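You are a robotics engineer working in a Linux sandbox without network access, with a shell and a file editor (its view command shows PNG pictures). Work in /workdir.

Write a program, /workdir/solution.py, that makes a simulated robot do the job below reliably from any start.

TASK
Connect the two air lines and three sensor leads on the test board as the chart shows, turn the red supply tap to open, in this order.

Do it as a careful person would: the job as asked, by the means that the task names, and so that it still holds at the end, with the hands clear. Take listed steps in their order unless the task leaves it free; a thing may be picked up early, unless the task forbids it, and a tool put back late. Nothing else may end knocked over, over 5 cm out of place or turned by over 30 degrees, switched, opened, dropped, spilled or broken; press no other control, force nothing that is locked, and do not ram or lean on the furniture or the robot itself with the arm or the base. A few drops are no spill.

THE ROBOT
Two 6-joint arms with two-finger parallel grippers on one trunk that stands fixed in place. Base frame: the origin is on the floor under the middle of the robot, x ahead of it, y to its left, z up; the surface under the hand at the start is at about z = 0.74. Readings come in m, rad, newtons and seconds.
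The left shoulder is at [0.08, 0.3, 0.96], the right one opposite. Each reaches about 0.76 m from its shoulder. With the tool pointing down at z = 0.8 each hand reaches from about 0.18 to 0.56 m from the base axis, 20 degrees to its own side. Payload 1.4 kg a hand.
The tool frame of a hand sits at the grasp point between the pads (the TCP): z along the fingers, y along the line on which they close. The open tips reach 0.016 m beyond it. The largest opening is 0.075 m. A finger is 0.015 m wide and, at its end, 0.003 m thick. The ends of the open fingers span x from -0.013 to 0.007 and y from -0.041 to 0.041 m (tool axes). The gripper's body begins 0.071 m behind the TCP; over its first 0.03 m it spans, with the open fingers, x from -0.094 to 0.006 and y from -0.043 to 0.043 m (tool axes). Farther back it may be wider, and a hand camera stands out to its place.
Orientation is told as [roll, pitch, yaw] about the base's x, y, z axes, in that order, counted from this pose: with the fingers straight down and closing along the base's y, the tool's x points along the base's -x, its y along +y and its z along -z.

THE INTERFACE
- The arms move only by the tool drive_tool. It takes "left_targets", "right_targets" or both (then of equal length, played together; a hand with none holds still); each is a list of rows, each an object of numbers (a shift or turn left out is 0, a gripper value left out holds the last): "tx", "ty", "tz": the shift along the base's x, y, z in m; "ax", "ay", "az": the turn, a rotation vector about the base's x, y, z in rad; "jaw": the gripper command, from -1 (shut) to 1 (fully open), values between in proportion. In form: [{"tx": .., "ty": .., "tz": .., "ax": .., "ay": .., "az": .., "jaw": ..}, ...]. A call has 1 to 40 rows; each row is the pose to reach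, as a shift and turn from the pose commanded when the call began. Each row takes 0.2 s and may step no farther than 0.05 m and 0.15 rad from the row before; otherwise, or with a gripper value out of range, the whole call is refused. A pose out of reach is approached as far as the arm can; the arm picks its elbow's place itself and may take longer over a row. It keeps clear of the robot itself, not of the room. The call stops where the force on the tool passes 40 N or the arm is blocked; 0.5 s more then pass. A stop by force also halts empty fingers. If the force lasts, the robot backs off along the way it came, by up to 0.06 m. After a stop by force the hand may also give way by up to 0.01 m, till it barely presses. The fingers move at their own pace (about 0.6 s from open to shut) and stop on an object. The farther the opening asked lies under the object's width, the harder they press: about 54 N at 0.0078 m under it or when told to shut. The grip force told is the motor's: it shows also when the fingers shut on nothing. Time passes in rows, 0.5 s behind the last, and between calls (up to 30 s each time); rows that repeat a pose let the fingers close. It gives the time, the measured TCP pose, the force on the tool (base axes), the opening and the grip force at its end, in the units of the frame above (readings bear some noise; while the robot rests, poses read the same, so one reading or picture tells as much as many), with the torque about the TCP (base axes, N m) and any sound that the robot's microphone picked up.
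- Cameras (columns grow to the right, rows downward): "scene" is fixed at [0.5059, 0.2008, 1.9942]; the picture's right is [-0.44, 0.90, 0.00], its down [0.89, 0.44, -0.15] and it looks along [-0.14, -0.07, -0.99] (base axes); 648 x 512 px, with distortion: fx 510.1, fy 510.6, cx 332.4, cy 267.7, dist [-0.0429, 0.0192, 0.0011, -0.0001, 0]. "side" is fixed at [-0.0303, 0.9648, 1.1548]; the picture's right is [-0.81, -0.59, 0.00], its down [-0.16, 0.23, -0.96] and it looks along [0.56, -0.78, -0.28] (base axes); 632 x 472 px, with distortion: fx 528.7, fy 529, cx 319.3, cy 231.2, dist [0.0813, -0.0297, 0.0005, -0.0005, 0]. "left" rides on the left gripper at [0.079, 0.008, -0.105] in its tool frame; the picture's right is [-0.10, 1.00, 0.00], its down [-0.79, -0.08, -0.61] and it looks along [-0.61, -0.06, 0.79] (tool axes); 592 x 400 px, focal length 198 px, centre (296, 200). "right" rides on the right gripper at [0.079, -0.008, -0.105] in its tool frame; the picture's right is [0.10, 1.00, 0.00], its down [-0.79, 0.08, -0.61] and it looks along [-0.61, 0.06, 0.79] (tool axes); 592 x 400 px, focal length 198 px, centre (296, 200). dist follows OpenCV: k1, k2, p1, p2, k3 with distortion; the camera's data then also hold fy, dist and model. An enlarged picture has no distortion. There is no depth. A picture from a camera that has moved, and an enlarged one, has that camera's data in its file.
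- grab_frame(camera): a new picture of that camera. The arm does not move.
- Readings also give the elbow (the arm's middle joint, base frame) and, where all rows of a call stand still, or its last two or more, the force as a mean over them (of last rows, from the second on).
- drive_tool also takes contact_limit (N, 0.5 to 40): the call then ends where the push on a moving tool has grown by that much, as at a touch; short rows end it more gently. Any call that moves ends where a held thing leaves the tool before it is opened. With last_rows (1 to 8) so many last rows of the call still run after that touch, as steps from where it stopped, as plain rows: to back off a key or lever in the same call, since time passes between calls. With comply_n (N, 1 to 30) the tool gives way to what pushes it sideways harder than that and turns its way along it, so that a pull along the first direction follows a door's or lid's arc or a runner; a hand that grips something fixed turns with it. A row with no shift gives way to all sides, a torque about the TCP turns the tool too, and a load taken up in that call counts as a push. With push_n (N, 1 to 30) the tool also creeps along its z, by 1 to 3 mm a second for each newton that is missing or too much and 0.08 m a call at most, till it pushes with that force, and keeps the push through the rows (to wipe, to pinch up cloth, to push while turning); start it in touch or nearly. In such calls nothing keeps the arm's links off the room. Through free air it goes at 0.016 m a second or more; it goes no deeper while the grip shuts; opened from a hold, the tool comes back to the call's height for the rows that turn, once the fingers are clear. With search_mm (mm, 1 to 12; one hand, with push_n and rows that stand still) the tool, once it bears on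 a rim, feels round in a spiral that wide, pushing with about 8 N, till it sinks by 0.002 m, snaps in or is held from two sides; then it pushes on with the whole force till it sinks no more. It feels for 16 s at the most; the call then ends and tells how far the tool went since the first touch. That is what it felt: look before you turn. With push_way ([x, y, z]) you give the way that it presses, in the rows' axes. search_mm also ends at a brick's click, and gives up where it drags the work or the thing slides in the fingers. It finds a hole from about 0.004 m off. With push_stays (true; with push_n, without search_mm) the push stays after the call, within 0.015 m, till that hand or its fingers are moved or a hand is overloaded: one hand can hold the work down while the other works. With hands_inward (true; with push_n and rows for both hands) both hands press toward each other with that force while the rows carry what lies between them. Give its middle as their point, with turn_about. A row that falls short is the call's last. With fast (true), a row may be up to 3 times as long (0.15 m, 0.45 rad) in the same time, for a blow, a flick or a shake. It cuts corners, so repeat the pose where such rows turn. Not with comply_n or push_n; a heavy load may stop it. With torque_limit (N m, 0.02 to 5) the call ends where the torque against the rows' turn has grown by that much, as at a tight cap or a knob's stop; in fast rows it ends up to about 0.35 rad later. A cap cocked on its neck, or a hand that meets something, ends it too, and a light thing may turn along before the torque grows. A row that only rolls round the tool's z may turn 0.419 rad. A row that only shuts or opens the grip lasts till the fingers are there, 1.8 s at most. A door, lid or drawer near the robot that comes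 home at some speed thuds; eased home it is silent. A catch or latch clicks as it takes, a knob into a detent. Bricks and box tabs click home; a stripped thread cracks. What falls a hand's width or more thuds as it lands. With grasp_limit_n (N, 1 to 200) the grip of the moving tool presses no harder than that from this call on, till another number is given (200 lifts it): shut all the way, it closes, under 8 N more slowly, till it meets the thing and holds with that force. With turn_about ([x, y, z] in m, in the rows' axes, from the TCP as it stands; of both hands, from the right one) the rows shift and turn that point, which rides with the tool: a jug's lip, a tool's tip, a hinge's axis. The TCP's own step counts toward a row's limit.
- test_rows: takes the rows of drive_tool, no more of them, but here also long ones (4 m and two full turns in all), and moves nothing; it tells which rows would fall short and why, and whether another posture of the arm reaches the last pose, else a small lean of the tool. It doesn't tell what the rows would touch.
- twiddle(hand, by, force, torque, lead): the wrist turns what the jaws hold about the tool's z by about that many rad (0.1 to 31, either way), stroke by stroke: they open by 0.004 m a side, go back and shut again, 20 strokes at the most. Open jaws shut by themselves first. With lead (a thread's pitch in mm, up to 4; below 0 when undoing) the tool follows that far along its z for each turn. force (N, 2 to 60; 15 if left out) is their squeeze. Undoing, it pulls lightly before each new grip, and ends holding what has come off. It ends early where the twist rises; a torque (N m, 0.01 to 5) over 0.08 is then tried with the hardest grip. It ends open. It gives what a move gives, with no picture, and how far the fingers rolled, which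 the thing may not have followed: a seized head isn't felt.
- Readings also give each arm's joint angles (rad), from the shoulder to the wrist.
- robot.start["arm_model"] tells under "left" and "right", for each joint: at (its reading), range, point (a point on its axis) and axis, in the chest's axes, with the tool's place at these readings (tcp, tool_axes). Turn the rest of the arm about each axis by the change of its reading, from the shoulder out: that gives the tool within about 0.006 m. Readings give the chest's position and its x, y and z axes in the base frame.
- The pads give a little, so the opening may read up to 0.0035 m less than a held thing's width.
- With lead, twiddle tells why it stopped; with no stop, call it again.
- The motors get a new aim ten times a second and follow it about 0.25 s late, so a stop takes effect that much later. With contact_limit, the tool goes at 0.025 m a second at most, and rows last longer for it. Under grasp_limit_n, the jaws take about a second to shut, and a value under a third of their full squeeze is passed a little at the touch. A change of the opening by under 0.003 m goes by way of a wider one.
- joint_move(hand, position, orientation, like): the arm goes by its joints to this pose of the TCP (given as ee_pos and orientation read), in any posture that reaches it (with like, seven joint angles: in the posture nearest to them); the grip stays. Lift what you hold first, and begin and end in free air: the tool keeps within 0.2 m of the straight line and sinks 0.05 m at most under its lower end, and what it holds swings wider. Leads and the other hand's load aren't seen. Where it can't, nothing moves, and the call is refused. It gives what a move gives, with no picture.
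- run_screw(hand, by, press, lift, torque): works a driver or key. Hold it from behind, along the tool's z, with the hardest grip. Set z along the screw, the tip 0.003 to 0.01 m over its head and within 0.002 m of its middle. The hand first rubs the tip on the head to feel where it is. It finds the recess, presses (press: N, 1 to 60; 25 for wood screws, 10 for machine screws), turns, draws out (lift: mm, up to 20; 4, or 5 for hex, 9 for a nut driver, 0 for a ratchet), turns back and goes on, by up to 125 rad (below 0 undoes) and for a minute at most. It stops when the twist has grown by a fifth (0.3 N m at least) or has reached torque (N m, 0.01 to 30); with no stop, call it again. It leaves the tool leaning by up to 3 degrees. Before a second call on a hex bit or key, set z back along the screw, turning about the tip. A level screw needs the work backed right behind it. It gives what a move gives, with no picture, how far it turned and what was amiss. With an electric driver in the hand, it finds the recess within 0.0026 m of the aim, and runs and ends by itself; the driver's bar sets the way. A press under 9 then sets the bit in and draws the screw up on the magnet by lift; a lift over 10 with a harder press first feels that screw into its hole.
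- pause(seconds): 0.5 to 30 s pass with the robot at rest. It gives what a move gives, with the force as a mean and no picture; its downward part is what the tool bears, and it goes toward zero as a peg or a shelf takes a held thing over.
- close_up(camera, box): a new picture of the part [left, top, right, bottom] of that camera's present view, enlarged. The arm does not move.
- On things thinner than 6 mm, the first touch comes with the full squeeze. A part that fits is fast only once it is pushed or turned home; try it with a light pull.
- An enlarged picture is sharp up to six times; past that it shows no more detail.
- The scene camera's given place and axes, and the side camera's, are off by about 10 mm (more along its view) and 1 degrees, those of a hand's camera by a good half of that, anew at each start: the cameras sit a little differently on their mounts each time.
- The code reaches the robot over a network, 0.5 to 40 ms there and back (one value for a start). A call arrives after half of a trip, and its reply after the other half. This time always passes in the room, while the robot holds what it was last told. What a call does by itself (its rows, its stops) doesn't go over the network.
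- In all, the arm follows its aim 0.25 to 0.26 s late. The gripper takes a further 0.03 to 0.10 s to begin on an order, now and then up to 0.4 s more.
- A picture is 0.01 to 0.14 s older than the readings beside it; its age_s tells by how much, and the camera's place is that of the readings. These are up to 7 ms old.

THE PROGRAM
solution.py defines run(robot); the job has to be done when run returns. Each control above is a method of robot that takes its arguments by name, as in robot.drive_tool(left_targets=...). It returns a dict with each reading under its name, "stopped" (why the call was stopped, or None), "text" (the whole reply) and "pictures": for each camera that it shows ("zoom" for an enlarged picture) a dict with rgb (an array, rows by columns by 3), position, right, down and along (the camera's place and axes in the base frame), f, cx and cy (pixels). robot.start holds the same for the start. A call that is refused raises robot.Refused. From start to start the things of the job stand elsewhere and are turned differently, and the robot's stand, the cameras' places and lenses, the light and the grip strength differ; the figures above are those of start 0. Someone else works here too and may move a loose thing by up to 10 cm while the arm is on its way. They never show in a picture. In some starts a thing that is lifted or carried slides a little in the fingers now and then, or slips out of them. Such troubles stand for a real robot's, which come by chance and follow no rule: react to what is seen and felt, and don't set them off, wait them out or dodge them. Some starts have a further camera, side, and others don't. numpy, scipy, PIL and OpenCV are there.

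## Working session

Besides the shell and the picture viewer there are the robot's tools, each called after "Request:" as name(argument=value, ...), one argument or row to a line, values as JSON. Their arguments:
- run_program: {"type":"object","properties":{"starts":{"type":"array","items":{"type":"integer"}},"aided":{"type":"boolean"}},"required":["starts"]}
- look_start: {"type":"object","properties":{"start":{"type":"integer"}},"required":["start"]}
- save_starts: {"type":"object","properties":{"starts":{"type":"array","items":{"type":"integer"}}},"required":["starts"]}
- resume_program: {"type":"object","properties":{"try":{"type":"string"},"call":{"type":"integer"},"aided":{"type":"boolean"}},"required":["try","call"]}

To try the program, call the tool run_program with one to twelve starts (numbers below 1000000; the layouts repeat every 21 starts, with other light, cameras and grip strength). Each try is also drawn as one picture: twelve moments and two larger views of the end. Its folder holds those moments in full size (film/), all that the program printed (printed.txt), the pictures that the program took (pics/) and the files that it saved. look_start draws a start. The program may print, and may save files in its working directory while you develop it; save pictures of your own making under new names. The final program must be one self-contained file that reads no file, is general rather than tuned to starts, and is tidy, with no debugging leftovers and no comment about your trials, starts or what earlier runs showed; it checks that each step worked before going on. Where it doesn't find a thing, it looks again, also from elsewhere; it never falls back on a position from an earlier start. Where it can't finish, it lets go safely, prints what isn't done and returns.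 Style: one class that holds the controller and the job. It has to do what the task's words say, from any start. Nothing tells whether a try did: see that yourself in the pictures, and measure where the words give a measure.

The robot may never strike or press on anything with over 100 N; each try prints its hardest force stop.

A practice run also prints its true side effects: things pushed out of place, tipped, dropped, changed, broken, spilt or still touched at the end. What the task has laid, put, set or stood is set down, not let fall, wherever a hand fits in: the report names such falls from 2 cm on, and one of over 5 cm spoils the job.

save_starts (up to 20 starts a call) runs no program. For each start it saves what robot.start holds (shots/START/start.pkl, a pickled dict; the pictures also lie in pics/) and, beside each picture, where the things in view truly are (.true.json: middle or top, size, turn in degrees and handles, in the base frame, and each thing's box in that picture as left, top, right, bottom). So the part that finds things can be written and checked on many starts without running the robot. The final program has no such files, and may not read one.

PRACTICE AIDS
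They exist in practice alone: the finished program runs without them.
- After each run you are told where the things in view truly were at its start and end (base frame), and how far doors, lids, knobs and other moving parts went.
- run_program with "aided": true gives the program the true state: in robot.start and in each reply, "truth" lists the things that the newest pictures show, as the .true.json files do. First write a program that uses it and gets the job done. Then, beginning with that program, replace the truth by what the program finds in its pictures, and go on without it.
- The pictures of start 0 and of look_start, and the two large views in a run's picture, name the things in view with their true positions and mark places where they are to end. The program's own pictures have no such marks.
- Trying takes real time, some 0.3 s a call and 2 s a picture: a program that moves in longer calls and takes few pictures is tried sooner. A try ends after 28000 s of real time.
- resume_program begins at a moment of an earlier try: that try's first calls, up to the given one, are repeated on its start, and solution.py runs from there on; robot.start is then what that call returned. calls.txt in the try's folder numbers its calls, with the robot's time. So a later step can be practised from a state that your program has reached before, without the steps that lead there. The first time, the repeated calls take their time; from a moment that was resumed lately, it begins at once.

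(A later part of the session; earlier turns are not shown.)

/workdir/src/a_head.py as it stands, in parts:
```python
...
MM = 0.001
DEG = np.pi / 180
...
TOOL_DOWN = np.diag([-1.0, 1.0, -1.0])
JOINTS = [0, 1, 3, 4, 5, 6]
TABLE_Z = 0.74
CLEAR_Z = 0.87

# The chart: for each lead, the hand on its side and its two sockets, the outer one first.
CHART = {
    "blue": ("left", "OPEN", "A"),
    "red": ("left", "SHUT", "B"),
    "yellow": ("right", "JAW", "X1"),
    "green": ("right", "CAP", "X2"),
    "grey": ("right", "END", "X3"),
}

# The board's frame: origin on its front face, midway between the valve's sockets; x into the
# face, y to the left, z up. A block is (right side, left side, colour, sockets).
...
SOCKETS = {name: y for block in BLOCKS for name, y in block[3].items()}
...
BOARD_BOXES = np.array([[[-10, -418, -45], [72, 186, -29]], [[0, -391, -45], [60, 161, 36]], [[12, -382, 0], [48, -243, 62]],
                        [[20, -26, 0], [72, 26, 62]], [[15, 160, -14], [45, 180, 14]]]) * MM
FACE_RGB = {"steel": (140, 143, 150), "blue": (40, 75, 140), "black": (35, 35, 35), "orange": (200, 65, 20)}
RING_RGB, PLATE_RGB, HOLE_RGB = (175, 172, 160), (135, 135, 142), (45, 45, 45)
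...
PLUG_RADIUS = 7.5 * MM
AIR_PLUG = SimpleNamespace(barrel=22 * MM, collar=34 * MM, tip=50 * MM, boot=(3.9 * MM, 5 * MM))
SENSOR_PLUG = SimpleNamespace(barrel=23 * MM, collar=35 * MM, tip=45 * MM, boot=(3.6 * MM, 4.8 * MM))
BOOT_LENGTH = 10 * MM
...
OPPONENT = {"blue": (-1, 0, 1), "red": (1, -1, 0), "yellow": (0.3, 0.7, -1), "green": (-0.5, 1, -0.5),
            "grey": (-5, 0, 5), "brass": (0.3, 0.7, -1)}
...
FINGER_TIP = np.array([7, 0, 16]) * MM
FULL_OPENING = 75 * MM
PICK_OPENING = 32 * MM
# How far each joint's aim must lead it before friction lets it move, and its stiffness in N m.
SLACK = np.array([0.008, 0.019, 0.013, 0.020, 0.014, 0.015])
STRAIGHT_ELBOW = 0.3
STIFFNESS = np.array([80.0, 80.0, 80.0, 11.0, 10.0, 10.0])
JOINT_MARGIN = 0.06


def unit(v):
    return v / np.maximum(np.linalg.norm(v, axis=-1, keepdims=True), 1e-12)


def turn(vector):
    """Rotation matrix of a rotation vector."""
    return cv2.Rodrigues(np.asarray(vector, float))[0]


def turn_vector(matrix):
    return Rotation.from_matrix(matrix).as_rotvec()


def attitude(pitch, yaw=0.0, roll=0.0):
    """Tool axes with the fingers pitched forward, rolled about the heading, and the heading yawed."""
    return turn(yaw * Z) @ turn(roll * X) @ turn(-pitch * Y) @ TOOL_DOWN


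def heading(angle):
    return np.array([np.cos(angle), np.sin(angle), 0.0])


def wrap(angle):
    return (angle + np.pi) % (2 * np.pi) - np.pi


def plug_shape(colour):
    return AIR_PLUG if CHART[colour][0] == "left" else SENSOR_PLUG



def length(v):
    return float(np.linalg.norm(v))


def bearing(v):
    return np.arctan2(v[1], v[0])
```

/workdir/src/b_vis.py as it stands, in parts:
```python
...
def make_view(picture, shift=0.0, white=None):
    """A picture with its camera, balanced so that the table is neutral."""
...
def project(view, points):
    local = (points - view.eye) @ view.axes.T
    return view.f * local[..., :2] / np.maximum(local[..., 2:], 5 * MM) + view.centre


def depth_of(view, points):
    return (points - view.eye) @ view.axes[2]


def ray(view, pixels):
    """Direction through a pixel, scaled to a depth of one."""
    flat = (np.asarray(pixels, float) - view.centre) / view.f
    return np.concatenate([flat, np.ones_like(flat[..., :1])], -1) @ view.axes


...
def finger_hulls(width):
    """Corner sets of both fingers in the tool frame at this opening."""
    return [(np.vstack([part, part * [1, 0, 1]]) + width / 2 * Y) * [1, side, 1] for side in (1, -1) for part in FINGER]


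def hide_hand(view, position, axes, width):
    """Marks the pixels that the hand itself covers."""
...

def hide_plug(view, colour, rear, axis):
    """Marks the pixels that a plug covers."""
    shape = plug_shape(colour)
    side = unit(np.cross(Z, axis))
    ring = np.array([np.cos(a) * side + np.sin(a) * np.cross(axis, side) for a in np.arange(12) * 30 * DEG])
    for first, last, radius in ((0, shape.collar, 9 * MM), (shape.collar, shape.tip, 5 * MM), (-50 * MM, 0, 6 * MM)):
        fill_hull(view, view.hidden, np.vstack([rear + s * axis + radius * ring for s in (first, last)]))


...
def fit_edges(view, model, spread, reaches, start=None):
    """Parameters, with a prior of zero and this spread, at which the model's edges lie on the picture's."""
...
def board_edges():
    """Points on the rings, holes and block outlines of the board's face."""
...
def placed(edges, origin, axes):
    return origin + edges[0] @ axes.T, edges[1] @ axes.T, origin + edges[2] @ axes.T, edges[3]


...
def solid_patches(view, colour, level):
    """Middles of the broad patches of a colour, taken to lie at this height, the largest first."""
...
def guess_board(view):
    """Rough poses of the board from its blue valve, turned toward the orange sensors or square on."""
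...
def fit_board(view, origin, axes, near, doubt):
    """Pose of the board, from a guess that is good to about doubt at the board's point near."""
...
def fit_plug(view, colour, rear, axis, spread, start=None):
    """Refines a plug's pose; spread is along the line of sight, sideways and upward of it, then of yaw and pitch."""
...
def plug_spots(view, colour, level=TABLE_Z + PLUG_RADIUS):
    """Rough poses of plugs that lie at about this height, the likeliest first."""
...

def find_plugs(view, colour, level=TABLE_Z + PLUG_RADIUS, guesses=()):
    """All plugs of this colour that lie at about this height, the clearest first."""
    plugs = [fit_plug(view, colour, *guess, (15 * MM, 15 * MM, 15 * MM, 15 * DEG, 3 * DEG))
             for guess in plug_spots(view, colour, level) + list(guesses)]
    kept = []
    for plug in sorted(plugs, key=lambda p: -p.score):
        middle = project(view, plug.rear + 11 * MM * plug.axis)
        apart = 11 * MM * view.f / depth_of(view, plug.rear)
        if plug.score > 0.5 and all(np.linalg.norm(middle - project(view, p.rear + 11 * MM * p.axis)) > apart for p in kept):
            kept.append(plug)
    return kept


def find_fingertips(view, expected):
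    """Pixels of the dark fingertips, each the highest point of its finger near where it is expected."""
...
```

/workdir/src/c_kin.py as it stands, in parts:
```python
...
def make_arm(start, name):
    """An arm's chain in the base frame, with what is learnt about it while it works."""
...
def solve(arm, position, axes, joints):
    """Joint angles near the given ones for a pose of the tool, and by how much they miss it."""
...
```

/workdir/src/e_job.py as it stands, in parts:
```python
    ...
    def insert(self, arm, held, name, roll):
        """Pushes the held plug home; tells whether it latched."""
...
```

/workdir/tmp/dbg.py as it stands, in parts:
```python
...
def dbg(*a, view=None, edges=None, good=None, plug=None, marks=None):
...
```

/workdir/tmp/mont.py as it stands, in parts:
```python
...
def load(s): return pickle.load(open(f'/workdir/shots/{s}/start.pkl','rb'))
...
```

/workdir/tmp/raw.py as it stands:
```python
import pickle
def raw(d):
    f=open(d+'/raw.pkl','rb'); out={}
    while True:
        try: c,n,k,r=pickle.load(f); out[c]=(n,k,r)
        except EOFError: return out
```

View /workdir/tmp/m.png

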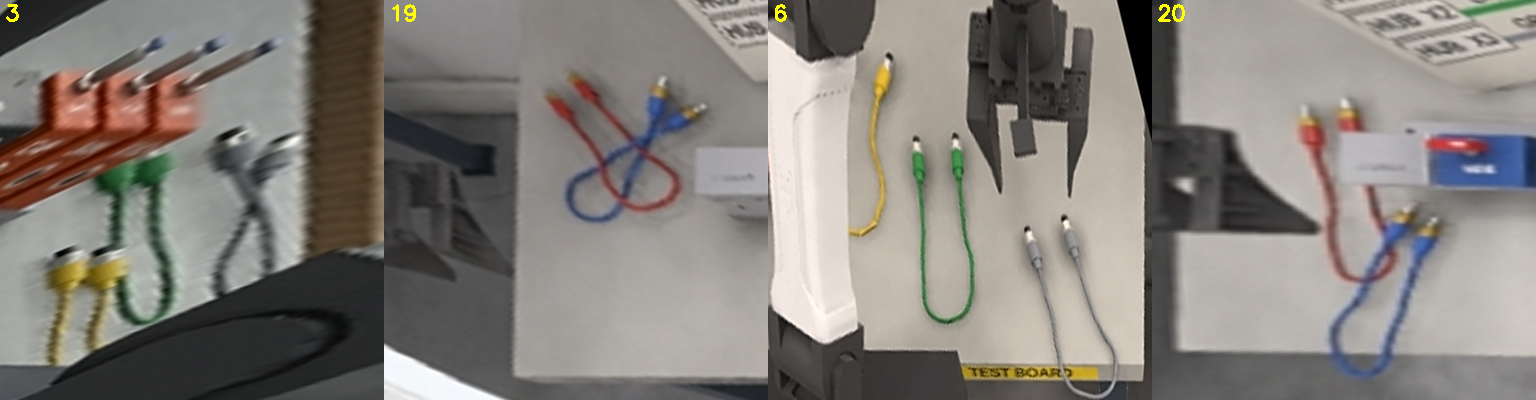

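View /workdir/tmp/a.png

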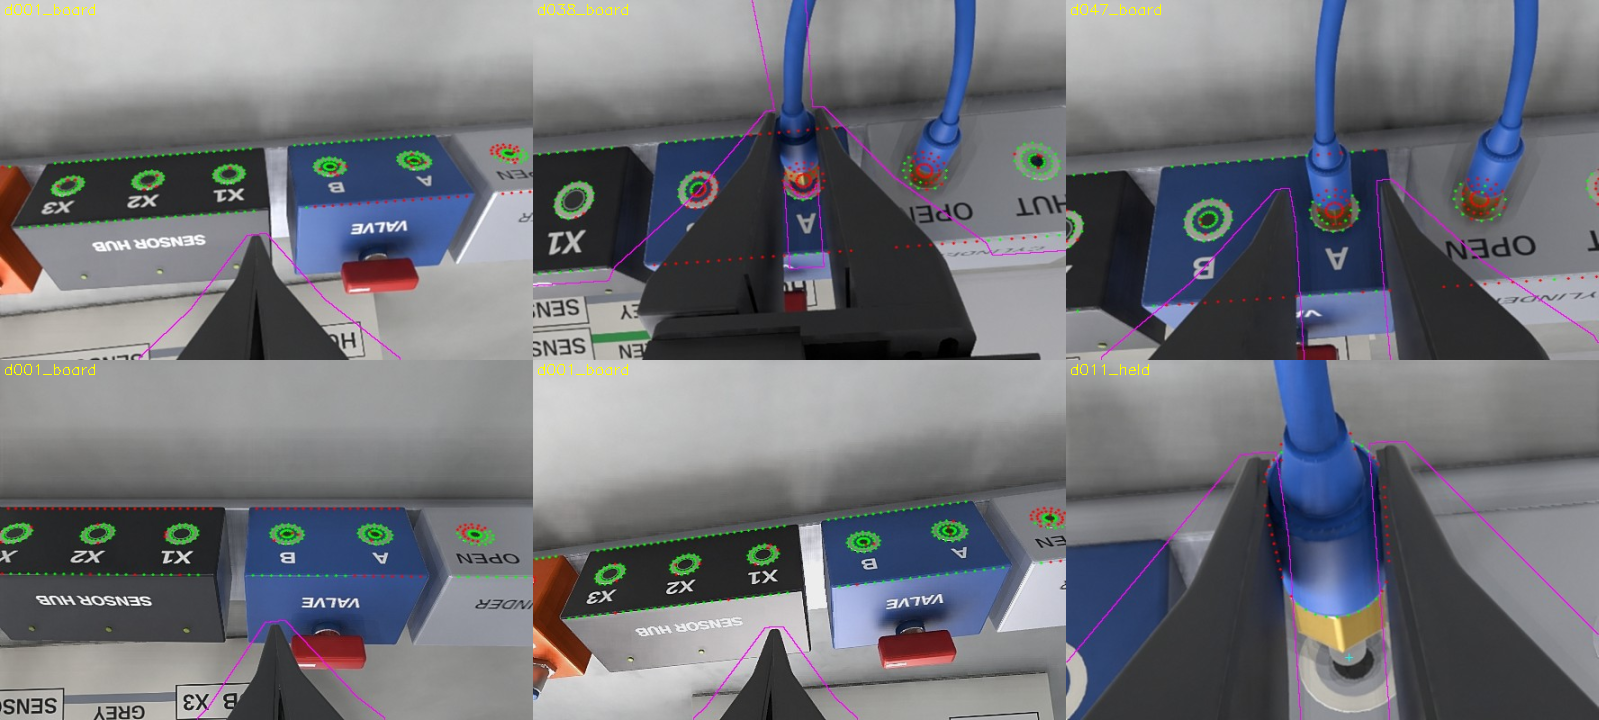

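```bash
cd /workdir && python3 - <<'E'
import pickle
for f in ['a_head','b_vis','c_kin']: exec(open(f'src/{f}.py').read())
np.set_printoptions(precision=3,suppress=True,linewidth=200)
st=pickle.load(open('shots/0/start.pkl','rb'))
for n in ('left','right'):
    a=make_arm(st,n); print(n,a.at,st[n+'_joint angles']); print(a.limits); print(a.spindles.T); print(a.points.T)
    for yaw in (-90,-45,0,45,90):
        for p in (0,28):
            pos=np.array([0.45,a.side*0.45,0.76]); ax=attitude(p*DEG,yaw*DEG)
            b=bearing(pos-a.points[0]); q,m=solve(a,pos,ax,np.array([b,0.7,1.7,0.4,1.57,b-yaw*DEG])); print(yaw,p,q,round(m,4))
E
grep -n "stopped\|heard" runs/009_start*/log.txt | grep TEXT | cut -c1-220 | sed 's/row [0-9]*/row N/; s/^[^ ]* t[0-9]* //' | sort | uniq -c; python3 - <<'E'
import sys; sys.path.insert(0,'/workdir/tmp')
from raw import raw
R=raw('/workdir/runs/009_start4')
print({k:v for k,v in R[47][2].items() if k not in('truth','text')}); print(R[47][2]['text'][:1200])
E
```

```text
left [ 0.007  0.465  1.637  1.037  1.579 -0.013] [0.007, 0.464, 0.0, 1.637, 1.037, 1.58, -0.012]
[[-2.523 -1.476  0.095 -1.476  0.095 -1.999]
 [ 2.959  1.999  2.994  1.476  3.047  1.999]]
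[[ 0.     0.007  0.007  0.007  1.    -0.003]
 [ 0.     1.     1.     1.    -0.007 -0.008]
 [-1.     0.     0.     0.     0.003  1.   ]]
[[0.06  0.08  0.198 0.44  0.48  0.44 ]
 [0.3   0.3   0.299 0.297 0.297 0.297]
 [0.919 0.96  1.196 1.123 1.05  1.014]]
-90 0 [-0.266  0.76   1.692  0.69   1.571 -1.836] 0.0
-90 28 [-0.452  0.914  1.399  1.056  1.135 -1.999] 0.0179
-45 0 [-0.275  0.868  1.485  0.789  1.571 -1.061] 0.0
-45 28 [-0.456  0.721  1.766  0.484  1.111 -1.201] 0.0
0 0 [-0.333  0.946  1.334  0.862  1.571 -0.333] 0.0
0 28 [-0.404  0.619  1.992  0.076  1.385 -0.361] 0.0
45 0 [-0.406  0.943  1.34   0.859  1.571  0.379] 0.0
45 28 [-0.325  0.622  1.984  0.091  1.781  0.412] 0.0
90 0 [-0.274  0.305  2.506  0.115  1.857 -1.999] 0.7229
90 28 [-0.277  0.731  1.745  0.521  2.039  1.26 ] 0.0
right [-0.52   0.503  1.566  1.058  1.569 -0.501] [-0.52, 0.503, 0.0, 1.566, 1.058, 1.569, -0.501]
[[-2.523 -1.476  0.095 -1.476  0.095 -1.999]
 [ 2.959  1.999  2.994  1.476  3.047  1.999]]
[[ 0.     0.497  0.497  0.497 -0.868  0.014]
 [ 0.     0.868  0.868  0.868  0.497 -0.006]
 [ 1.     0.     0.     0.    -0.015 -1.   ]]
[[ 0.06   0.077  0.188  0.399  0.434  0.401]
 [-0.3   -0.31  -0.373 -0.494 -0.515 -0.495]
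 [ 0.919  0.96   1.191  1.127  1.053  1.018]]
-90 0 [-0.461  0.862  1.497  0.782  1.571  1.109] 0.0
-90 28 [-0.277  0.731  1.744  0.522  2.039  1.26 ] 0.0
-45 0 [-0.406  0.943  1.339  0.859  1.571  0.379] 0.0
-45 28 [-0.325  0.622  1.984  0.091  1.781  0.413] 0.0
0 0 [-0.333  0.946  1.334  0.862  1.571 -0.333] 0.0
0 28 [-0.404  0.619  1.992  0.076  1.385 -0.361] 0.0
45 0 [-0.275  0.868  1.485  0.789  1.571 -1.061] 0.0
45 28 [-0.456  0.72   1.766  0.484  1.11  -1.202] 0.0
90 0 [-0.266  0.76   1.691  0.69   1.571 -1.836] 0.0
90 28 [-0.452  0.914  1.399  1.057  1.135 -1.999] 0.018
      1 TEXT (stopped in row N (left hand): the arm was blocked (hand on something outside); the commanded pose is now the measured one)
     10 TEXT (stopped in row N (left hand): the arm was blocked; the commanded pose is now the measured one)
     10 TEXT (stopped in row N (right hand): the arm was blocked; the commanded pose is now the measured one)
{'stopped': 'stopped in row 3 (left hand): the arm was blocked; the commanded pose is now the measured one', 'clock': 39.9, 'left_ee_pos': [0.4194, 0.2992, 0.7938], 'left_orientation': [0.009, -0.489, -0.042], 'left_wrist_force': [-0.1, -0.5, 0.0], 'left_torque': [0.05, -0.04, 0.0], 'left_width': 0.0135, 'left_gripper_force': 54.7, 'left_joint angles': [0.002, 0.349, 0.0, 2.265, 0.038, 1.56, -0.037], 'left_elbow': [0.1707, 0.2985, 1.2082], 'right_ee_pos': [0.3976, -0.3044, 0.8825], 'right_orientation': [-0.007, -0.004, 0.007], 'right_wrist_force': [-0.5, -0.6, 0.1], 'right_torque': [0.01, 0.01, -0.01], 'right_width': 0.0749, 'right_gripper_force': 0.0, 'right_joint angles': [-0.007, 0.468, 0.0, 1.635, 1.035, 1.578, -0.016], 'right_elbow': [0.2008, -0.3052, 1.1983], "left joints allow a turn about the tool's z of": [2.094, -2.094], 'chest position':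 [-0.0001, -0.0, 0.9599], 'chest axes': [[1.0, -0.0002, 0.0001], [0.0002, 1.0, 0.0], [-0.0001, 0.0, 1.0]], 'heard': 'snap', 'stops so far': 1, 'stopped in row 3 (left hand)': 'the arm was blocked; the commanded pose is now the measured one'}
clock: 39.9
left_ee_pos: [0.4194, 0.2992, 0.7938]
left_orientation: [0.009, -0.489, -0.042]
left_wrist_force: [-0.1, -0.5, 0.0]
left_torque: [0.05, -0.04, 0.0]
left_width: 0.0135
left_gripper_force: 54.7
left_joint angles: [0.002, 0.349, 0.0, 2.265, 0.038, 1.56, -0.037]
left_elbow: [0.1707, 0.2985, 1.2082]
right_ee_pos: [0.3976, -0.3044, 0.8825]
right_orientation: [-0.007, -0.004, 0.007]
right_wrist_force: [-0.5, -0.6, 0.1]
right_torque: [0.01, 0.01, -0.01]
right_width: 0.0749
right_gripper_force: 0.0
right_joint angles: [-0.007, 0.468, 0.0, 1.635, 1.035, 1.578, -0.016]
right_elbow: [0.2008, -0.3052, 1.1983]
left joints allow a turn about the tool's z of: [2.094, -2.094]
chest position: [-0.0001, -0.0, 0.9599]
chest axes: [[1.0, -0.0002, 0.0001], [0.0002, 1.0, 0.0], [-0.0001, 0.0, 1.0]]
heard: snap
stops so far: 1
stopped in row 3 (left hand): the arm was blocked; the commanded pose is now the measured one
```

```bash
cd /workdir && cp -r src tmp/src_old && python3 - <<'E'
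import re
p='src/a_head.py'; s=open(p).read()
s=s.replace('''AIR_PLUG = SimpleNamespace(barrel=22 * MM, collar=34 * MM, tip=50 * MM''','''AIR_PLUG = SimpleNamespace(barrel=22 * MM, collar=34 * MM, tip=47.5 * MM''')
s=s.replace('''collar=35 * MM, tip=45 * MM''','''collar=35 * MM, tip=44 * MM''')
s=s.replace('''SLACK = np.array([0.008, 0.019, 0.013, 0.020, 0.014, 0.015])
STRAIGHT_ELBOW = 0.3
STIFFNESS = np.array([80.0, 80.0, 80.0, 11.0, 10.0, 10.0])
JOINT_MARGIN = 0.06
''','''SLACK = np.array([0.0085, 0.021, 0.016, 0.019, 0.015, 0.010])
STIFFNESS = np.array([80.0, 80.0, 80.0, 11.0, 10.0, 10.0])
LOST_AIM = 0.015
STRAIGHT_ELBOW = 0.45
JOINT_MARGIN = 0.06
''')
s=s.replace('''FACE_RGB =''','''BOARD_ENDS = {"left": 186 * MM, "right": -418 * MM}
TAP_MIDDLE, TAP_HALF_SIZE = np.array([45, 0, 52]) * MM, np.array([6, 22.5, 6]) * MM
FACE_RGB =''')
s=s.replace('''else SENSOR_PLUG



def length''','''else SENSOR_PLUG


def middle_of(plug):
    return plug.rear + 11 * MM * plug.axis


def length''')
s=s.rstrip('\n')+'\n\n'
open(p,'w').write(s)
E
cat > src/c_kin.py <<'E'


# -------------------------------------------------------------------------------------- arms

def make_arm(start, name):
    """An arm's chain in the base frame, with what is learnt about it while it works."""
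    model = start["arm_model"][name]
    chest, chest_axes = np.array(start["chest position"]), np.array(start["chest axes"]).T
    limits = np.array(model["range"])[JOINTS].T + [[JOINT_MARGIN], [-JOINT_MARGIN]]
    limits[0, 2] = STRAIGHT_ELBOW
    return SimpleNamespace(
        name=name, side=1 if name == "left" else -1, at=np.array(model["at"])[JOINTS], limits=limits,
        spindles=unit(np.array(model["axis"])[JOINTS]) @ chest_axes.T,
        points=chest + np.array(model["point"])[JOINTS] @ chest_axes.T, tcp=chest + chest_axes @ model["tcp"],
        tool=chest_axes @ Rotation.from_matrix(np.array(model["tool_axes"]).T).as_matrix(),
        aim=None, aim_doubt=np.full(6, LOST_AIM ** 2), slack=SLACK.copy(),
        camera=None, camera_shift=np.zeros(3), white=None, board=None, held=None)


def forward(arm, joints):
    """Position and axes of the tool at these joint angles, and the Jacobian."""
    rotation, shift = np.eye(3), np.zeros(3)
    spindles, points = np.empty((2, 6, 3))
    for k, angle in enumerate(joints - arm.at):
        spindles[k], points[k] = rotation @ arm.spindles[k], rotation @ arm.points[k] + shift
        rotation = rotation @ turn(arm.spindles[k] * angle)
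        shift = points[k] - rotation @ arm.points[k]
    position = rotation @ arm.tcp + shift
    return position, rotation @ arm.tool, np.vstack([np.cross(spindles, position - points).T, spindles.T])


def solve(arm, position, axes, joints, limits=None):
    """Joint angles near the given ones for a pose of the tool, and by how much they miss it.

    Where the pose is out of reach, the attitude gives way sooner than the position.
    """
    low, high = arm.limits if limits is None else limits
    weights = np.array([1, 1, 1, 0.1, 0.1, 0.1])
    joints = np.clip(joints, low, high)
    for _ in range(40):
        reached, reached_axes, jacobian = forward(arm, joints)
        error = weights * np.r_[position - reached, turn_vector(axes @ reached_axes.T)]
        pull = jacobian.T @ (weights * error)
        free = ~(((joints <= low) & (pull < 0)) | ((joints >= high) & (pull > 0)))
        jacobian = weights[:, None] * jacobian * free
        step = np.linalg.solve(jacobian.T @ jacobian + (1e-6 + error @ error) * np.eye(6), jacobian.T @ error)
        joints = np.clip(joints + step, low, high)
        if np.abs(step).max() < 1e-4:
            break
    return joints, length(error)


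def posture(arm, position, axes):
    """Joint angles for a pose of the tool with the elbow up, and by how much they miss it."""
    swivel = -arm.side * bearing(position - arm.points[0])
    roll = np.clip(swivel + arm.side * wrap(bearing(axes[:, 1]) - np.pi / 2), -2, 2)
    return solve(arm, position, axes, np.array([swivel, 0.7, 1.7, 0.5, 1.57, roll]))


def spare_reach(arm, position, axes):
    """The least angle that any joint has left at this pose; negative where it is out of reach."""
    joints, miss = posture(arm, position, axes)
    return -miss if miss > 0.5 * MM else min(np.min(joints - arm.limits[0]), np.min(arm.limits[1] - joints))


def plan_path(arm, joints, poses, pace):
    """Joint angles, a row apart, that take the tool straight from pose to pose and ease it into the last."""
    path = [joints]
    for leg, pose in enumerate(poses, 1):
        start, end = path[-1], posture(arm, *pose)[0]
        here, goal = forward(arm, start)[0], forward(arm, end)[0]
        count = int(max(length(goal - here), np.abs(end - start).max() / 3.5) / pace) + 1
        shares = np.arange(1, count + 1) / count
        if leg == len(poses) and length(goal - here) > 4 * MM:
            shares = np.r_[shares[:-1], 1 - 0.4 / count, 1 - 0.12 / count, 1]
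        for share in shares:
            between = start + share * (end - start)
            path.append(solve(arm, here + share * (goal - here), forward(arm, between)[1], between)[0])
    return np.array(path)


def learn_aim(arm, shortfall, run_up):
    """Corrects the aim that the motors are taken to have, and each joint's slack, after a free move."""
    if np.abs(shortfall).max() > 1.7 * LOST_AIM:
        arm.aim_doubt[:] = LOST_AIM ** 2
    arm.aim_doubt += 0.0012 ** 2
    driven = np.abs(run_up) > 0.006
    gain = driven * arm.aim_doubt / (arm.aim_doubt + 0.004 ** 2)
    shortfall = np.clip(shortfall, -2 * LOST_AIM, 2 * LOST_AIM)
    arm.aim = arm.aim - gain * shortfall
    arm.aim_doubt *= 1 - gain
    arm.slack = np.clip(arm.slack + 0.1 * (driven - gain) * np.sign(run_up) * shortfall, 0.4 * SLACK, 2 * SLACK)


def grip_pose(plug, pitch, roll, flip):
    """The tool's pose for gripping a plug's barrel from its rear or, flipped, from its nose."""
    axis = -plug.axis if flip else plug.axis
    yaw = bearing(axis)
    axes = attitude(pitch + np.arcsin(axis[2]), yaw, roll)
    corner = middle_of(plug) - 7 * MM * axis - 5.3 * MM * (turn(roll * heading(yaw)) @ Z)
    return corner - axes @ FINGER_TIP, axes


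def hand_points(opening):
    """Points spread over the fingers, the gripper's body and the camera, in the tool frame."""
    body = np.array([[x, y, z] for x in (-94, -44, 6) for y in (-50, 0, 50) for z in (-71, -100)]) * MM
    camera = np.array([[x, y, z] for x in (66, 104) for y in (-26, 26) for z in (-130, -92)]) * MM
    return np.vstack([(hull[:, None] + hull[None]).reshape(-1, 3) / 2 for hull in finger_hulls(opening)] + [body, camera])


def board_clearance(board, points):
    """The least distance of these points from the board; negative inside it."""
    local = ((points - board[0]) @ board[1])[:, None]
    outside = np.maximum(BOARD_BOXES[:, 0] - local, local - BOARD_BOXES[:, 1])
    return np.min(np.linalg.norm(np.maximum(outside, 0), axis=-1) + np.minimum(outside.max(-1), 0))


def plan_grip(arm, plug):
    """The best way to grip a plug, or None. Only some grips let it go home without being laid down first."""
    best = None
    hand = hand_points(PICK_OPENING)
    for flip in (False, True):
        for pitch in np.array([28, 24, 32, 36, 40, 14, 0, -14]) * DEG:
            for roll in np.array([0, 8, -8, 16, -16]) * DEG:
                direct = not flip and pitch > 20 * DEG
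                cost = abs(pitch - 28 * DEG) / DEG + 0.6 * abs(roll) / DEG + 40 * (not direct) + 40 * flip
                if best and cost > best.cost:
                    continue
                position, axes = grip_pose(plug, pitch, roll, flip)
                points = position + hand @ axes.T
                clear = min(board_clearance(arm.board, points), points[-8:, 2].min() - TABLE_Z - 5 * MM)
                if clear < -3 * MM:
                    continue
                spare = min(spare_reach(arm, position + lift * Z, axes) for lift in (0, 30 * MM))
                cost += max(8 * MM - clear, 0) / MM * 4 + max(0.15 - spare, 0) * 60
                if spare > 0.01 and (best is None or cost < best.cost):
                    best = SimpleNamespace(cost=cost, way=(pitch, roll, flip), direct=direct)
    return best


def holding_pose(held, rear, plug_axes):
    """The tool's pose that puts the held plug's rear here, with its nose along the first of these axes."""
    side = unit(Y - held.axis * held.axis[1])
    axes = plug_axes @ np.array([held.axis, side, np.cross(held.axis, side)])
    return rear - axes @ held.rear, axes
E
cat > src/d_ctl.py <<'E'


class Setback(Exception):
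    """A step did not work; the job may try it again."""


class BoardJob:
    """Moves the arms, looks through the hand cameras and does the job."""

    def __init__(self, robot):
        self.robot = robot
        self.now = robot.start
        self.sounds = ""
        self.seated = set()
        self.failures = {}
        self.arms = {name: make_arm(robot.start, name) for name in ("left", "right")}
        for arm in self.arms.values():
            arm.aim = self.joints(arm)
            position, axes = self.pose(arm)
            view = make_view(robot.start["pictures"][arm.name])
            arm.camera = SimpleNamespace(eye=axes.T @ (view.eye - position), axes=view.axes @ axes, f=view.f, centre=view.centre + 0.5)

    # ------------------------------------------------------------------------------- moving

    def pose(self, arm):
        axes = Rotation.from_euler("xyz", self.now[f"{arm.name}_orientation"]).as_matrix() @ TOOL_DOWN
        return np.array(self.now[f"{arm.name}_ee_pos"]), axes

    def joints(self, arm):
        """The joint angles at which the arm's model has the tool where it is read."""
        read = np.array(self.now[f"{arm.name}_joint angles"])[JOINTS]
        return solve(arm, *self.pose(arm), read, (read - 0.3, read + 0.3))[0]

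    def width(self, arm):
        return self.now[f"{arm.name}_width"]

    def drive(self, arm, aims, opening=None, **options):
        """Plays joint aims as rows of the tool; tells whether they all ran."""
        steps, last = [], arm.aim
        for aim in aims:
            (before, before_axes, _), (after, after_axes, _) = forward(arm, last), forward(arm, aim)
            count = int(max(length(after - before) / 0.044, length(turn_vector(after_axes @ before_axes.T)) / 0.135)) + 1
            steps += [last + (aim - last) * (k + 1) / count for k in range(count)]
            last = aim
        for first in range(0, len(steps), 40):
            origin, origin_axes, _ = forward(arm, arm.aim)
            rows = []
            for aim in steps[first:first + 40]:
                position, axes, _ = forward(arm, aim)
                numbers = np.r_[position - origin, turn_vector(axes @ origin_axes.T)].tolist()
                rows.append(dict(zip(("tx", "ty", "tz", "ax", "ay", "az"), numbers)))
                if opening is not None:
                    rows[-1]["jaw"] = 2 * opening / FULL_OPENING - 1
            self.now = self.robot.drive_tool(**{f"{arm.name}_targets": rows}, **options)
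            self.sounds += str(self.now.get("heard", ""))
            arm.aim = aim
            if self.now["stopped"]:
                arm.aim, arm.aim_doubt[:] = self.joints(arm), LOST_AIM ** 2
                return False
        return True

    def move(self, arm, *poses, opening=None, pace=25 * MM, free=True, **options):
        """Takes the tool through these poses, leading each moving joint by its slack; tells whether it got through."""
        path = plan_path(arm, self.joints(arm), poses, pace)
        run_up = path - path[np.maximum(np.arange(len(path)) - 3, 0)]
        aims = list(path + arm.slack * np.clip(run_up / 0.002, -1, 1))
        done = self.drive(arm, aims[1:] + aims[-1:], opening, **options)
        if done and free:
            dbg('  short', (path[-1] - self.joints(arm)) / MM, 'miss', (self.pose(arm)[0] - poses[-1][0]) / MM) if np.abs(path[-1] - self.joints(arm)).max() > 0.02 or length(self.pose(arm)[0] - poses[-1][0]) > 8 * MM else 0  #dbg
            learn_aim(arm, path[-1] - self.joints(arm), run_up[-1])
        return done

    def travel(self, arm, position, axes, opening=None):
        """Moves an empty hand to a pose by way of a height that clears the board."""
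        here, here_axes = self.pose(arm)
        poses = [(position, axes)]
        if length((position - here)[:2]) > 40 * MM or length(turn_vector(axes @ here_axes.T)) > 25 * DEG:
            if here[2] < CLEAR_Z - 10 * MM:
                self.move(arm, (np.r_[here[:2], CLEAR_Z], here_axes), pace=30 * MM)
            poses.insert(0, (np.r_[position[:2], max(position[2], CLEAR_Z)], axes))
        if not self.move(arm, *poses, opening=opening, pace=35 * MM):
            raise Setback(f"the {arm.name} hand met something on its way")

    def set_fingers(self, arm, opening):
        self.drive(arm, [arm.aim] * 4, opening)

    # ------------------------------------------------------------------------------ looking

    def look(self, arm, point=None, zoom=1.0):
        """A picture from the hand's camera, enlarged round a point."""
        position, axes = self.pose(arm)
        if point is None:
            reply, key = self.robot.grab_frame(camera=arm.name), arm.name
        else:
            local = arm.camera.axes @ (axes.T @ (point - position) - arm.camera.eye - arm.camera_shift)
            half = arm.camera.centre / zoom
            middle = np.clip(arm.camera.centre + arm.camera.f * local[:2] / max(local[2], 20 * MM),
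                             half, 2 * arm.camera.centre - half)
            box = np.round(np.r_[middle - half, middle + half]).astype(int).tolist()
            reply, key = self.robot.close_up(camera=arm.name, box=box), "zoom"
        self.sounds += str(reply.get("heard", ""))
        view = make_view(reply["pictures"][key], axes @ arm.camera_shift, arm.white)
        hide_hand(view, position, axes, self.width(arm))
        return view

    def sight_fingers(self, arm):
        """How far the camera sits off its given place, judged by where it sees the fingertips."""
        position, axes = self.pose(arm)
        tips = position + (FINGER_TIP + np.outer((-1, 1), Y) * (self.width(arm) / 2 + 1.8 * MM)) @ axes.T
        view = self.look(arm, tips.mean(0), 3.0)
        seen = find_fingertips(view, project(view, tips))
        if seen is None:
            return None
        rays = unit(ray(view, seen))
        across = np.eye(3) - rays[:, :, None] * rays[:, None, :]
        eye = np.linalg.solve(across.sum(0), np.einsum("nij,nj->i", across, tips))
        return axes.T @ (eye - view.eye), view.white

    def calibrate(self, arm):
        """Sets up a hand's camera over bare table; two openings must give the same result."""
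        for x, y in ((0.33, 0.14), (0.3, 0.06), (0.3, 0.24), (0.36, 0.34)):
            self.travel(arm, np.array([x, arm.side * y, 0.85]), attitude(-10 * DEG), FULL_OPENING)
            found = [self.sight_fingers(arm)]
            self.set_fingers(arm, 50 * MM)
            found.append(self.sight_fingers(arm))
            dbg('calibrate', arm.name, [f and f[0] / MM for f in found])  #dbg
            if all(found) and length(found[0][0] - found[1][0]) < 3.5 * MM:
                arm.camera_shift, arm.white = 0.7 * found[0][0] + 0.3 * found[1][0], found[0][1]
                return
        raise Setback(f"the {arm.name} camera does not see its fingertips")

    def socket(self, arm, name):
        origin, axes = arm.board
        return origin + axes[:, 1] * SOCKETS[name]

    def seat(self, arm, name):
        """The plug that belongs in a socket, as it lies when it is home."""
        colour, axis = LEAD_OF[name], arm.board[1][:, 0]
        return SimpleNamespace(colour=colour, rear=self.socket(arm, name) - plug_shape(colour).home * axis, axis=axis)

    def see_board(self, arm, view, board, near, doubt):
        """Updates where this arm has the board, from a guess; tells whether the picture bore it out."""
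        fit = fit_board(view, *board, near, doubt)
        good = fit.count >= 35 and fit.share > 0.55
        dbg('board', fit.count, fit.share, fit.params[:3] / MM, turn_vector(fit.axes) / DEG, view=view, edges=placed(board_edges(), fit.origin, fit.axes), good=fit.good, quiet=good and doubt < 20 * MM)  #dbg
        if good:
            arm.board = fit.origin, fit.axes
        return good

    def find_board(self, arm):
        """Finds the board by its blue valve and orange sensors, then fits its face."""
        for x, y in ((0.42, 0.14), (0.38, 0.05), (0.4, 0.25), (0.45, -0.02)):
            self.travel(arm, np.array([x, y - 0.2 * (arm.side < 0), 0.9]), attitude(15 * DEG), 0.0)
            view = self.look(arm)
            for origin, axes in guess_board(view):
                near = Y * np.clip((view.eye - origin) @ axes[:, 1], -0.25, 0.05)
                if self.see_board(arm, self.look(arm, origin + axes @ near, 2.0), (origin, axes), near, 30 * MM):
                    return
        raise Setback("the test board was not found")

    def see_socket(self, arm, name, doubt=8 * MM):
        """Fits the board round a socket and returns the picture."""
        view = self.look(arm, self.socket(arm, name), 2.2)
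        bare = SimpleNamespace(**{**vars(view), "hidden": view.hidden.copy(), "masks": {}})
        for plug in [self.seat(arm, other) for other in self.seated] + ([self.held_plug(arm)] if arm.held else []):
            hide_plug(bare, plug)
        if not any(self.see_board(arm, bare, arm.board, SOCKETS[name] * Y, reach) for reach in (doubt, 28 * MM)):
            raise Setback(f"socket {name} is not to be seen")
        return view
E
python3 - <<'E'
p='/workdir/src/b_vis.py'; s=open(p).read()
s=s.replace('''def hide_plug(view, colour, rear, axis):
    """Marks the pixels that a plug covers."""
    shape = plug_shape(colour)
''','''def hide_plug(view, plug):
    """Marks the pixels that a plug covers."""
    shape, rear, axis = plug_shape(plug.colour), plug.rear, plug.axis
''')
s=s.replace('''def find_plugs(view, colour, level=TABLE_Z + PLUG_RADIUS, guesses=()):
    """All plugs of this colour that lie at about this height, the clearest first."""
    plugs = [fit_plug(view, colour, *guess, (15 * MM, 15 * MM, 15 * MM, 15 * DEG, 3 * DEG))
             for guess in plug_spots(view, colour, level) + list(guesses)]
    kept = []
    for plug in sorted(plugs, key=lambda p: -p.score):
        middle = project(view, plug.rear + 11 * MM * plug.axis)
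        apart = 11 * MM * view.f / depth_of(view, plug.rear)
        if plug.score > 0.5 and all(np.linalg.norm(middle - project(view, p.rear + 11 * MM * p.axis)) > apart for p in kept):
            kept.append(plug)
    return kept
''','''def off_sight(view, point, other):
    """How far another point lies from the line of sight to this one."""
    return length(np.cross(unit(point - view.eye), other - view.eye))


def find_plugs(view, colour, level=TABLE_Z + PLUG_RADIUS, guesses=(), tilt=3 * DEG):
    """All plugs of this colour that lie at about this height, the clearest first."""
    plugs = [fit_plug(view, colour, *guess, (15 * MM, 15 * MM, 15 * MM, 15 * DEG, tilt))
             for guess in plug_spots(view, colour, level) + list(guesses)]
    kept = []
    for plug in sorted(plugs, key=lambda p: -p.score):
        if plug.score > 0.5 and all(off_sight(view, middle_of(plug), middle_of(other)) > 11 * MM for other in kept):
            kept.append(plug)
    return kept


def tap_edges(view, middle, angle, outline):
    """Points on those edges of the tap's bar that make its outline; an edge is (its axis, a corner)."""
    axes = turn(angle * Z)
    rows = []
    for along, corner in outline:
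        for share in np.linspace(-0.7, 0.7, 9 if along == 1 else 4):
            point = np.where(np.arange(3) == along, share, corner) * TAP_HALF_SIZE
            rows.append((middle + axes @ point, axes[:, along], middle + axes @ point * 0.9, unit(np.array(OPPONENT["red"], float))))
    return tuple(np.array(column) for column in zip(*rows))


def fit_tap(view, middle, angle):
    """Middle and angle of the tap's red bar, from a guess of them."""
    red = [point for point in solid_patches(view, "red", middle[2]) if length(point - middle) < 35 * MM]
    if red:
        middle = red[0]
    eye = (view.eye - middle) @ turn(angle * Z)
    corners = [(along, np.insert(signs, along, 0)) for along in range(3) for signs in ((1, 1), (1, -1), (-1, 1), (-1, -1))]
    outline = [(along, corner) for along, corner in corners if np.sum(corner * eye > TAP_HALF_SIZE) == 1]
    per_mm = view.f / depth_of(view, middle) * MM
    fit = fit_edges(view, lambda params: tap_edges(view, middle + params[:3], angle + params[3], outline),
                    np.array([10 * MM, 10 * MM, 5 * MM, 20 * DEG]), [max(2.0, mm * per_mm) for mm in np.geomspace(5, 0.7, 8)])
    fit.middle, fit.angle = middle + fit.params[:3], angle + fit.params[3]
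    fit.edges = tap_edges(view, fit.middle, fit.angle, outline)  #dbg
    return fit
''')
open(p,'w').write(s)
p='/workdir/src/a_head.py'; s=open(p).read()
s=s.replace('''    "grey": ("right", "END", "X3"),
}
''','''    "grey": ("right", "END", "X3"),
}
LEAD_OF = {name: colour for colour, (_, *names) in CHART.items() for name in names}
''')
s=s.replace('''    "blue": ("left", "OPEN", "A"),
    "red": ("left", "SHUT", "B"),''','''    "blue": ("left", "A", "OPEN"),
    "red": ("left", "B", "SHUT"),''').replace("its two sockets, the outer one first.","its two sockets, in the order in which they are filled.")
s=s.replace("tip=47.5 * MM,","tip=47.5 * MM, home=32.5 * MM,").replace("tip=44 * MM,","tip=44 * MM, home=33.5 * MM,")
open(p,'w').write(s)
E
grep -h "seated\|press\|entered" runs/009_start*/log.txt | grep -B5 "seated \(yel\|gre\)" | cut -c1-130 | head -70
```

```text
c72 t79 entered [1.0 2.6 -0.5] [0.08 -0.16] [-4.8 -0.6 0.9] ((422 -94 783 0) (579 -245 748 -11))
c74 t80 press4 [1.4 2.4 -0.3] [0.41 -0.07] [-8.7 -2.4 0.1] ((423 -94 783 0) (579 -245 748 -11))
c76 t81 press12 [1.8 2.3 -0.2] [0.56 -0.07] [-15.8 -1.9 -0.1] ((423 -94 783 0) (579 -245 748 -11))
c78 t83 press20 [11.1 0.0 -0.1] [-0.23 1.31] [1.20 -1.10 -0.70] ((432 -96 782 0) (578 -245 748 -9))
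c85 t90<33> seated yellow JAW [-36.4 0.0 0.3] [0.1 -1.8] 0.921 ((432 -96 782 0) (578 -245 748 -9))
--
c153 t150 press28 [0.2 3.8 3.0] [0.61 -1.18] [-1.8 -0.2 0.1] ((432 -96 782 -1) (422 129 787 0))
c185 t192 entered [-0.4 1.7 -2.6] [0.17 -0.08] [-4.0 -2.3 0.8] ((421 -38 781 0) (492 -325 748 -39))
c187 t193 press4 [1.5 2.2 -1.7] [0.23 0.13] [-6.7 -2.1 0.6] ((423 -38 781 0) (495 -316 748 -39))
c189 t194 press12 [7.5 0.0 -0.6] [-0.36 1.16] [-12.6 -2.4 -0.9] ((428 -40 782 -1) (494 -317 748 -38))
c191 t195 press20 [12.3 0.0 -0.3] [-0.8 2.0] [-21.8 -1.8 -1.1] ((433 -40 782 -1) (494 -317 748 -38))
c198 t202<83> seated green CAP [-34.2 0.5 -0.8] [-0.62 -0.26] 0.976 ((433 -40 782 -1) (494 -317 748 -38))
--
c236 t241 press28 [1.0 1.8 1.1] [0.58 -0.31] [-0.80 0.50 -0.30] ((433 -40 782 -1) (423 76 784 0))
c255 t254 entered [1.43 -0.19 -0.51] [0.08 -0.41] [-4.8 -6.7 0.6] ((433 -40 782 -1) (423 75 783 0))
c257 t255 press4 [3.9 -0.1 -0.4] [-0.09 -0.22] [-9.4 -5.6 -0.6] ((433 -40 782 -1) (426 75 783 0))
c259 t256 press12 [7.8 -0.2 -0.5] [-0.01 0.04] [-17.5 -6.0 -0.1] ((433 -40 782 -1) (430 75 783 0))
c261 t258 press20 [11.9 -0.1 -0.4] [-0.19 0.28] [-24.5 -3.7 0.9] ((433 -40 782 -1) (433 75 783 -1))
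c268 t265<116> seated green X2 [-36.0 -1.0 0.9] [1.3 -1.6] 0.937 ((433 -40 782 -1) (433 75 782 1))
--
c152 t138 press28 [3.1 -1.7 -9.7] [-1.4 -2.3] [0.1 0.2 -1.6] ((331 429 748 50) (420 300 775 -2))
c190 t181 entered [2.9 0.1 -0.9] [-0.07 0.10] [-7.9 -2.5 3.1] ((425 -146 782 0) (467 -323 748 -21))
c192 t182 press4 [2.9 -0.0 -0.7] [-0.04 -0.03] [-7.6 -1.8 0.0] ((425 -146 782 0) (467 -323 748 -21))
c194 t184 press12 [5.4 0.1 -0.4] [-0.04 0.12] [-12.2 0.2 -3.3] ((428 -146 782 0) (467 -323 748 -21))
c196 t185 press20 [11.1 0.3 -0.0] [0.04 1.02] [-0.90 -0.20 0.60] ((433 -146 782 -1) (467 -323 748 -21))
c203 t192<92> seated yellow JAW [-34.3 0.3 -0.5] [-0.16 -0.72] 0.943 ((433 -146 782 -1) (467 -323 748 -21))
c237 t227 entered [1.11 -0.11 -0.80] [0.10 -0.15] [-5.5 -6.3 0.6] ((433 -146 782 -1) (423 76 782 0))
c239 t229 press4 [2.5 0.2 -1.0] [0.03 0.09] [-7.2 -5.2 0.2] ((433 -146 782 -1) (425 76 782 0))
c241 t230 press12 [6.7 0.2 -0.7] [-0.23 0.47] [-11.3 -2.7 -0.3] ((433 -146 782 -1) (429 76 782 0))
c243 t231 press20 [11.8 0.3 -0.6] [-0.53 0.92] [-21.1 -3.7 -0.3] ((433 -146 782 -1) (433 76 782 -1))
c250 t238<113> seated yellow X1 [-36.1 0.2 0.6] [-0.17 -1.14] 0.908 ((433 -146 782 -1) (433 76 782 0))
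c272 t269 entered [0.8 0.1 -3.4] [0.45 -0.12] [-5.1 -2.5 1.8] ((423 -90 780 0) (447 -355 748 -46))
c274 t270 press4 [1.2 0.3 -3.1] [0.94 -0.01] [-5.6 -1.9 -2.4] ((424 -90 781 1) (447 -355 748 -46))
c276 t272 press12 [7.0 -0.3 -1.8] [1.28 0.67] [-15.1 -1.9 0.4] ((429 -90 781 1) (447 -355 748 -46))
c278 t273 press20 [11.6 -0.1 -1.5] [1.17 1.03] [-21.4 -2.6 0.2] ((433 -90 781 1) (447 -355 748 -46))
c285 t280<129> seated green CAP [-34.1 -0.9 -2.5] [1.4 2.2] 0.976 ((433 -90 781 1) (447 -355 748 -46))
c309 t309 entered [2.2 0.2 -1.0] [0.33 -0.14] [-6.5 -4.6 2.4] ((433 -90 781 1) (424 25 783 0))
c311 t310 press4 [2.9 -0.1 -0.9] [0.40 -0.17] [-7.8 -3.4 0.3] ((433 -90 781 1) (425 25 783 0))
c313 t311 press12 [6.5 0.1 -0.4] [0.26 0.46] [-11.5 -1.8 -0.5] ((433 -90 781 1) (429 25 782 0))
c315 t312 press20 [11.8 0.4 -0.4] [-0.03 1.01] [-23.0 -4.1 1.8] ((433 -90 781 1) (434 25 782 0))
c322 t319<147> seated green X2 [-36.2 -0.1 0.6] [0.34 -1.26] 0.933 ((433 -90 781 1) (433 25 782 0))
--
c134 t124<66> seated red SHUT [-35.3 5.4 -2.9] [-1.7 2.9] 1 ((361 730 736 96) (436 352 782 -1))
c171 t167 entered [1.7 0.4 -0.7] [0.13 0.01] [-3.8 -2.0 1.7] ((424 -96 782 0) (429 -272 748 -7))
c173 t168 press4 [2.9 0.4 -0.5] [0.09 0.01] [-6.1 -1.4 -0.1] ((425 -96 782 0) (429 -272 748 -7))
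c175 t170 press12 [6.0 0.0 -0.7] [0.15 0.45] [-11.2 0.3 -1.8] ((428 -96 782 0) (429 -272 748 -7))
c177 t171 press20 [11.8 -0.1 -0.4] [0.12 1.29] [-1.20 -1.00 1.10] ((433 -96 782 0) (429 -272 748 -7))
c184 t178<86> seated yellow JAW [-34.8 -0.1 0.2] [0.7 -1.7] 0.9 ((433 -96 782 0) (429 -272 748 -7))
--
c219 t214 press28 [-0.6 1.8 -6.2] [0.78 -1.26] [-33.9 -9.5 3.1] ((433 -96 782 0) (423 127 778 0))
c240 t232 entered [-7.2 0.9 -2.6] [0.80 -1.03] [-8.0 -6.4 -0.1] ((433 -96 782 0) (425 127 782 -1))
c242 t233 press4 [-6.2 1.1 -2.3] [0.70 -0.97] [-7.8 -3.0 -0.4] ((433 -96 782 0) (426 127 782 -1))
c244 t234 press12 [0.04 0.69 -1.20] [0.30 -0.58] [-8.4 4.6 -0.4] ((433 -96 782 0) (429 127 782 -1))
c246 t236 press20 [0.5 1.5 -1.9] [0.81 -0.68] [-3.0 -4.0 -0.8] ((433 -96 782 0) (433 127 782 -1))
c253 t243<118> seated yellow X1 [-36.7 -0.0 0.7] [-0.12 -1.14] 0.864 ((433 -96 782 0) (433 126 782 0))
c310 t307 entered [1.5 -0.6 -2.0] [-0.11 -0.25] [-4.1 -1.5 0.9] ((421 -153 782 -1) (479 -357 748 -79))
c312 t308 press4 [5.4 0.9 -0.7] [0.17 -0.00] [-5.3 -0.9 -0.7] ((424 -152 783 -1) (479 -357 748 -79))
c314 t310 press12 [9.7 0.7 -0.4] [-0.07 0.77] [-13.2 -0.5 -1.2] ((428 -152 783 -1) (479 -357 748 -79))
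c316 t312 press20 [13.5 -0.1 0.6] [-0.8 1.9] [-1.7 -0.6 0.7] ((433 -152 783 -1) (479 -357 748 -79))
c323 t319<146> seated grey END [-37.1 0.2 2.3] [-0.5 -2.0] 0.709 ((433 -152 782 -1) (479 -357 748 -79))
```

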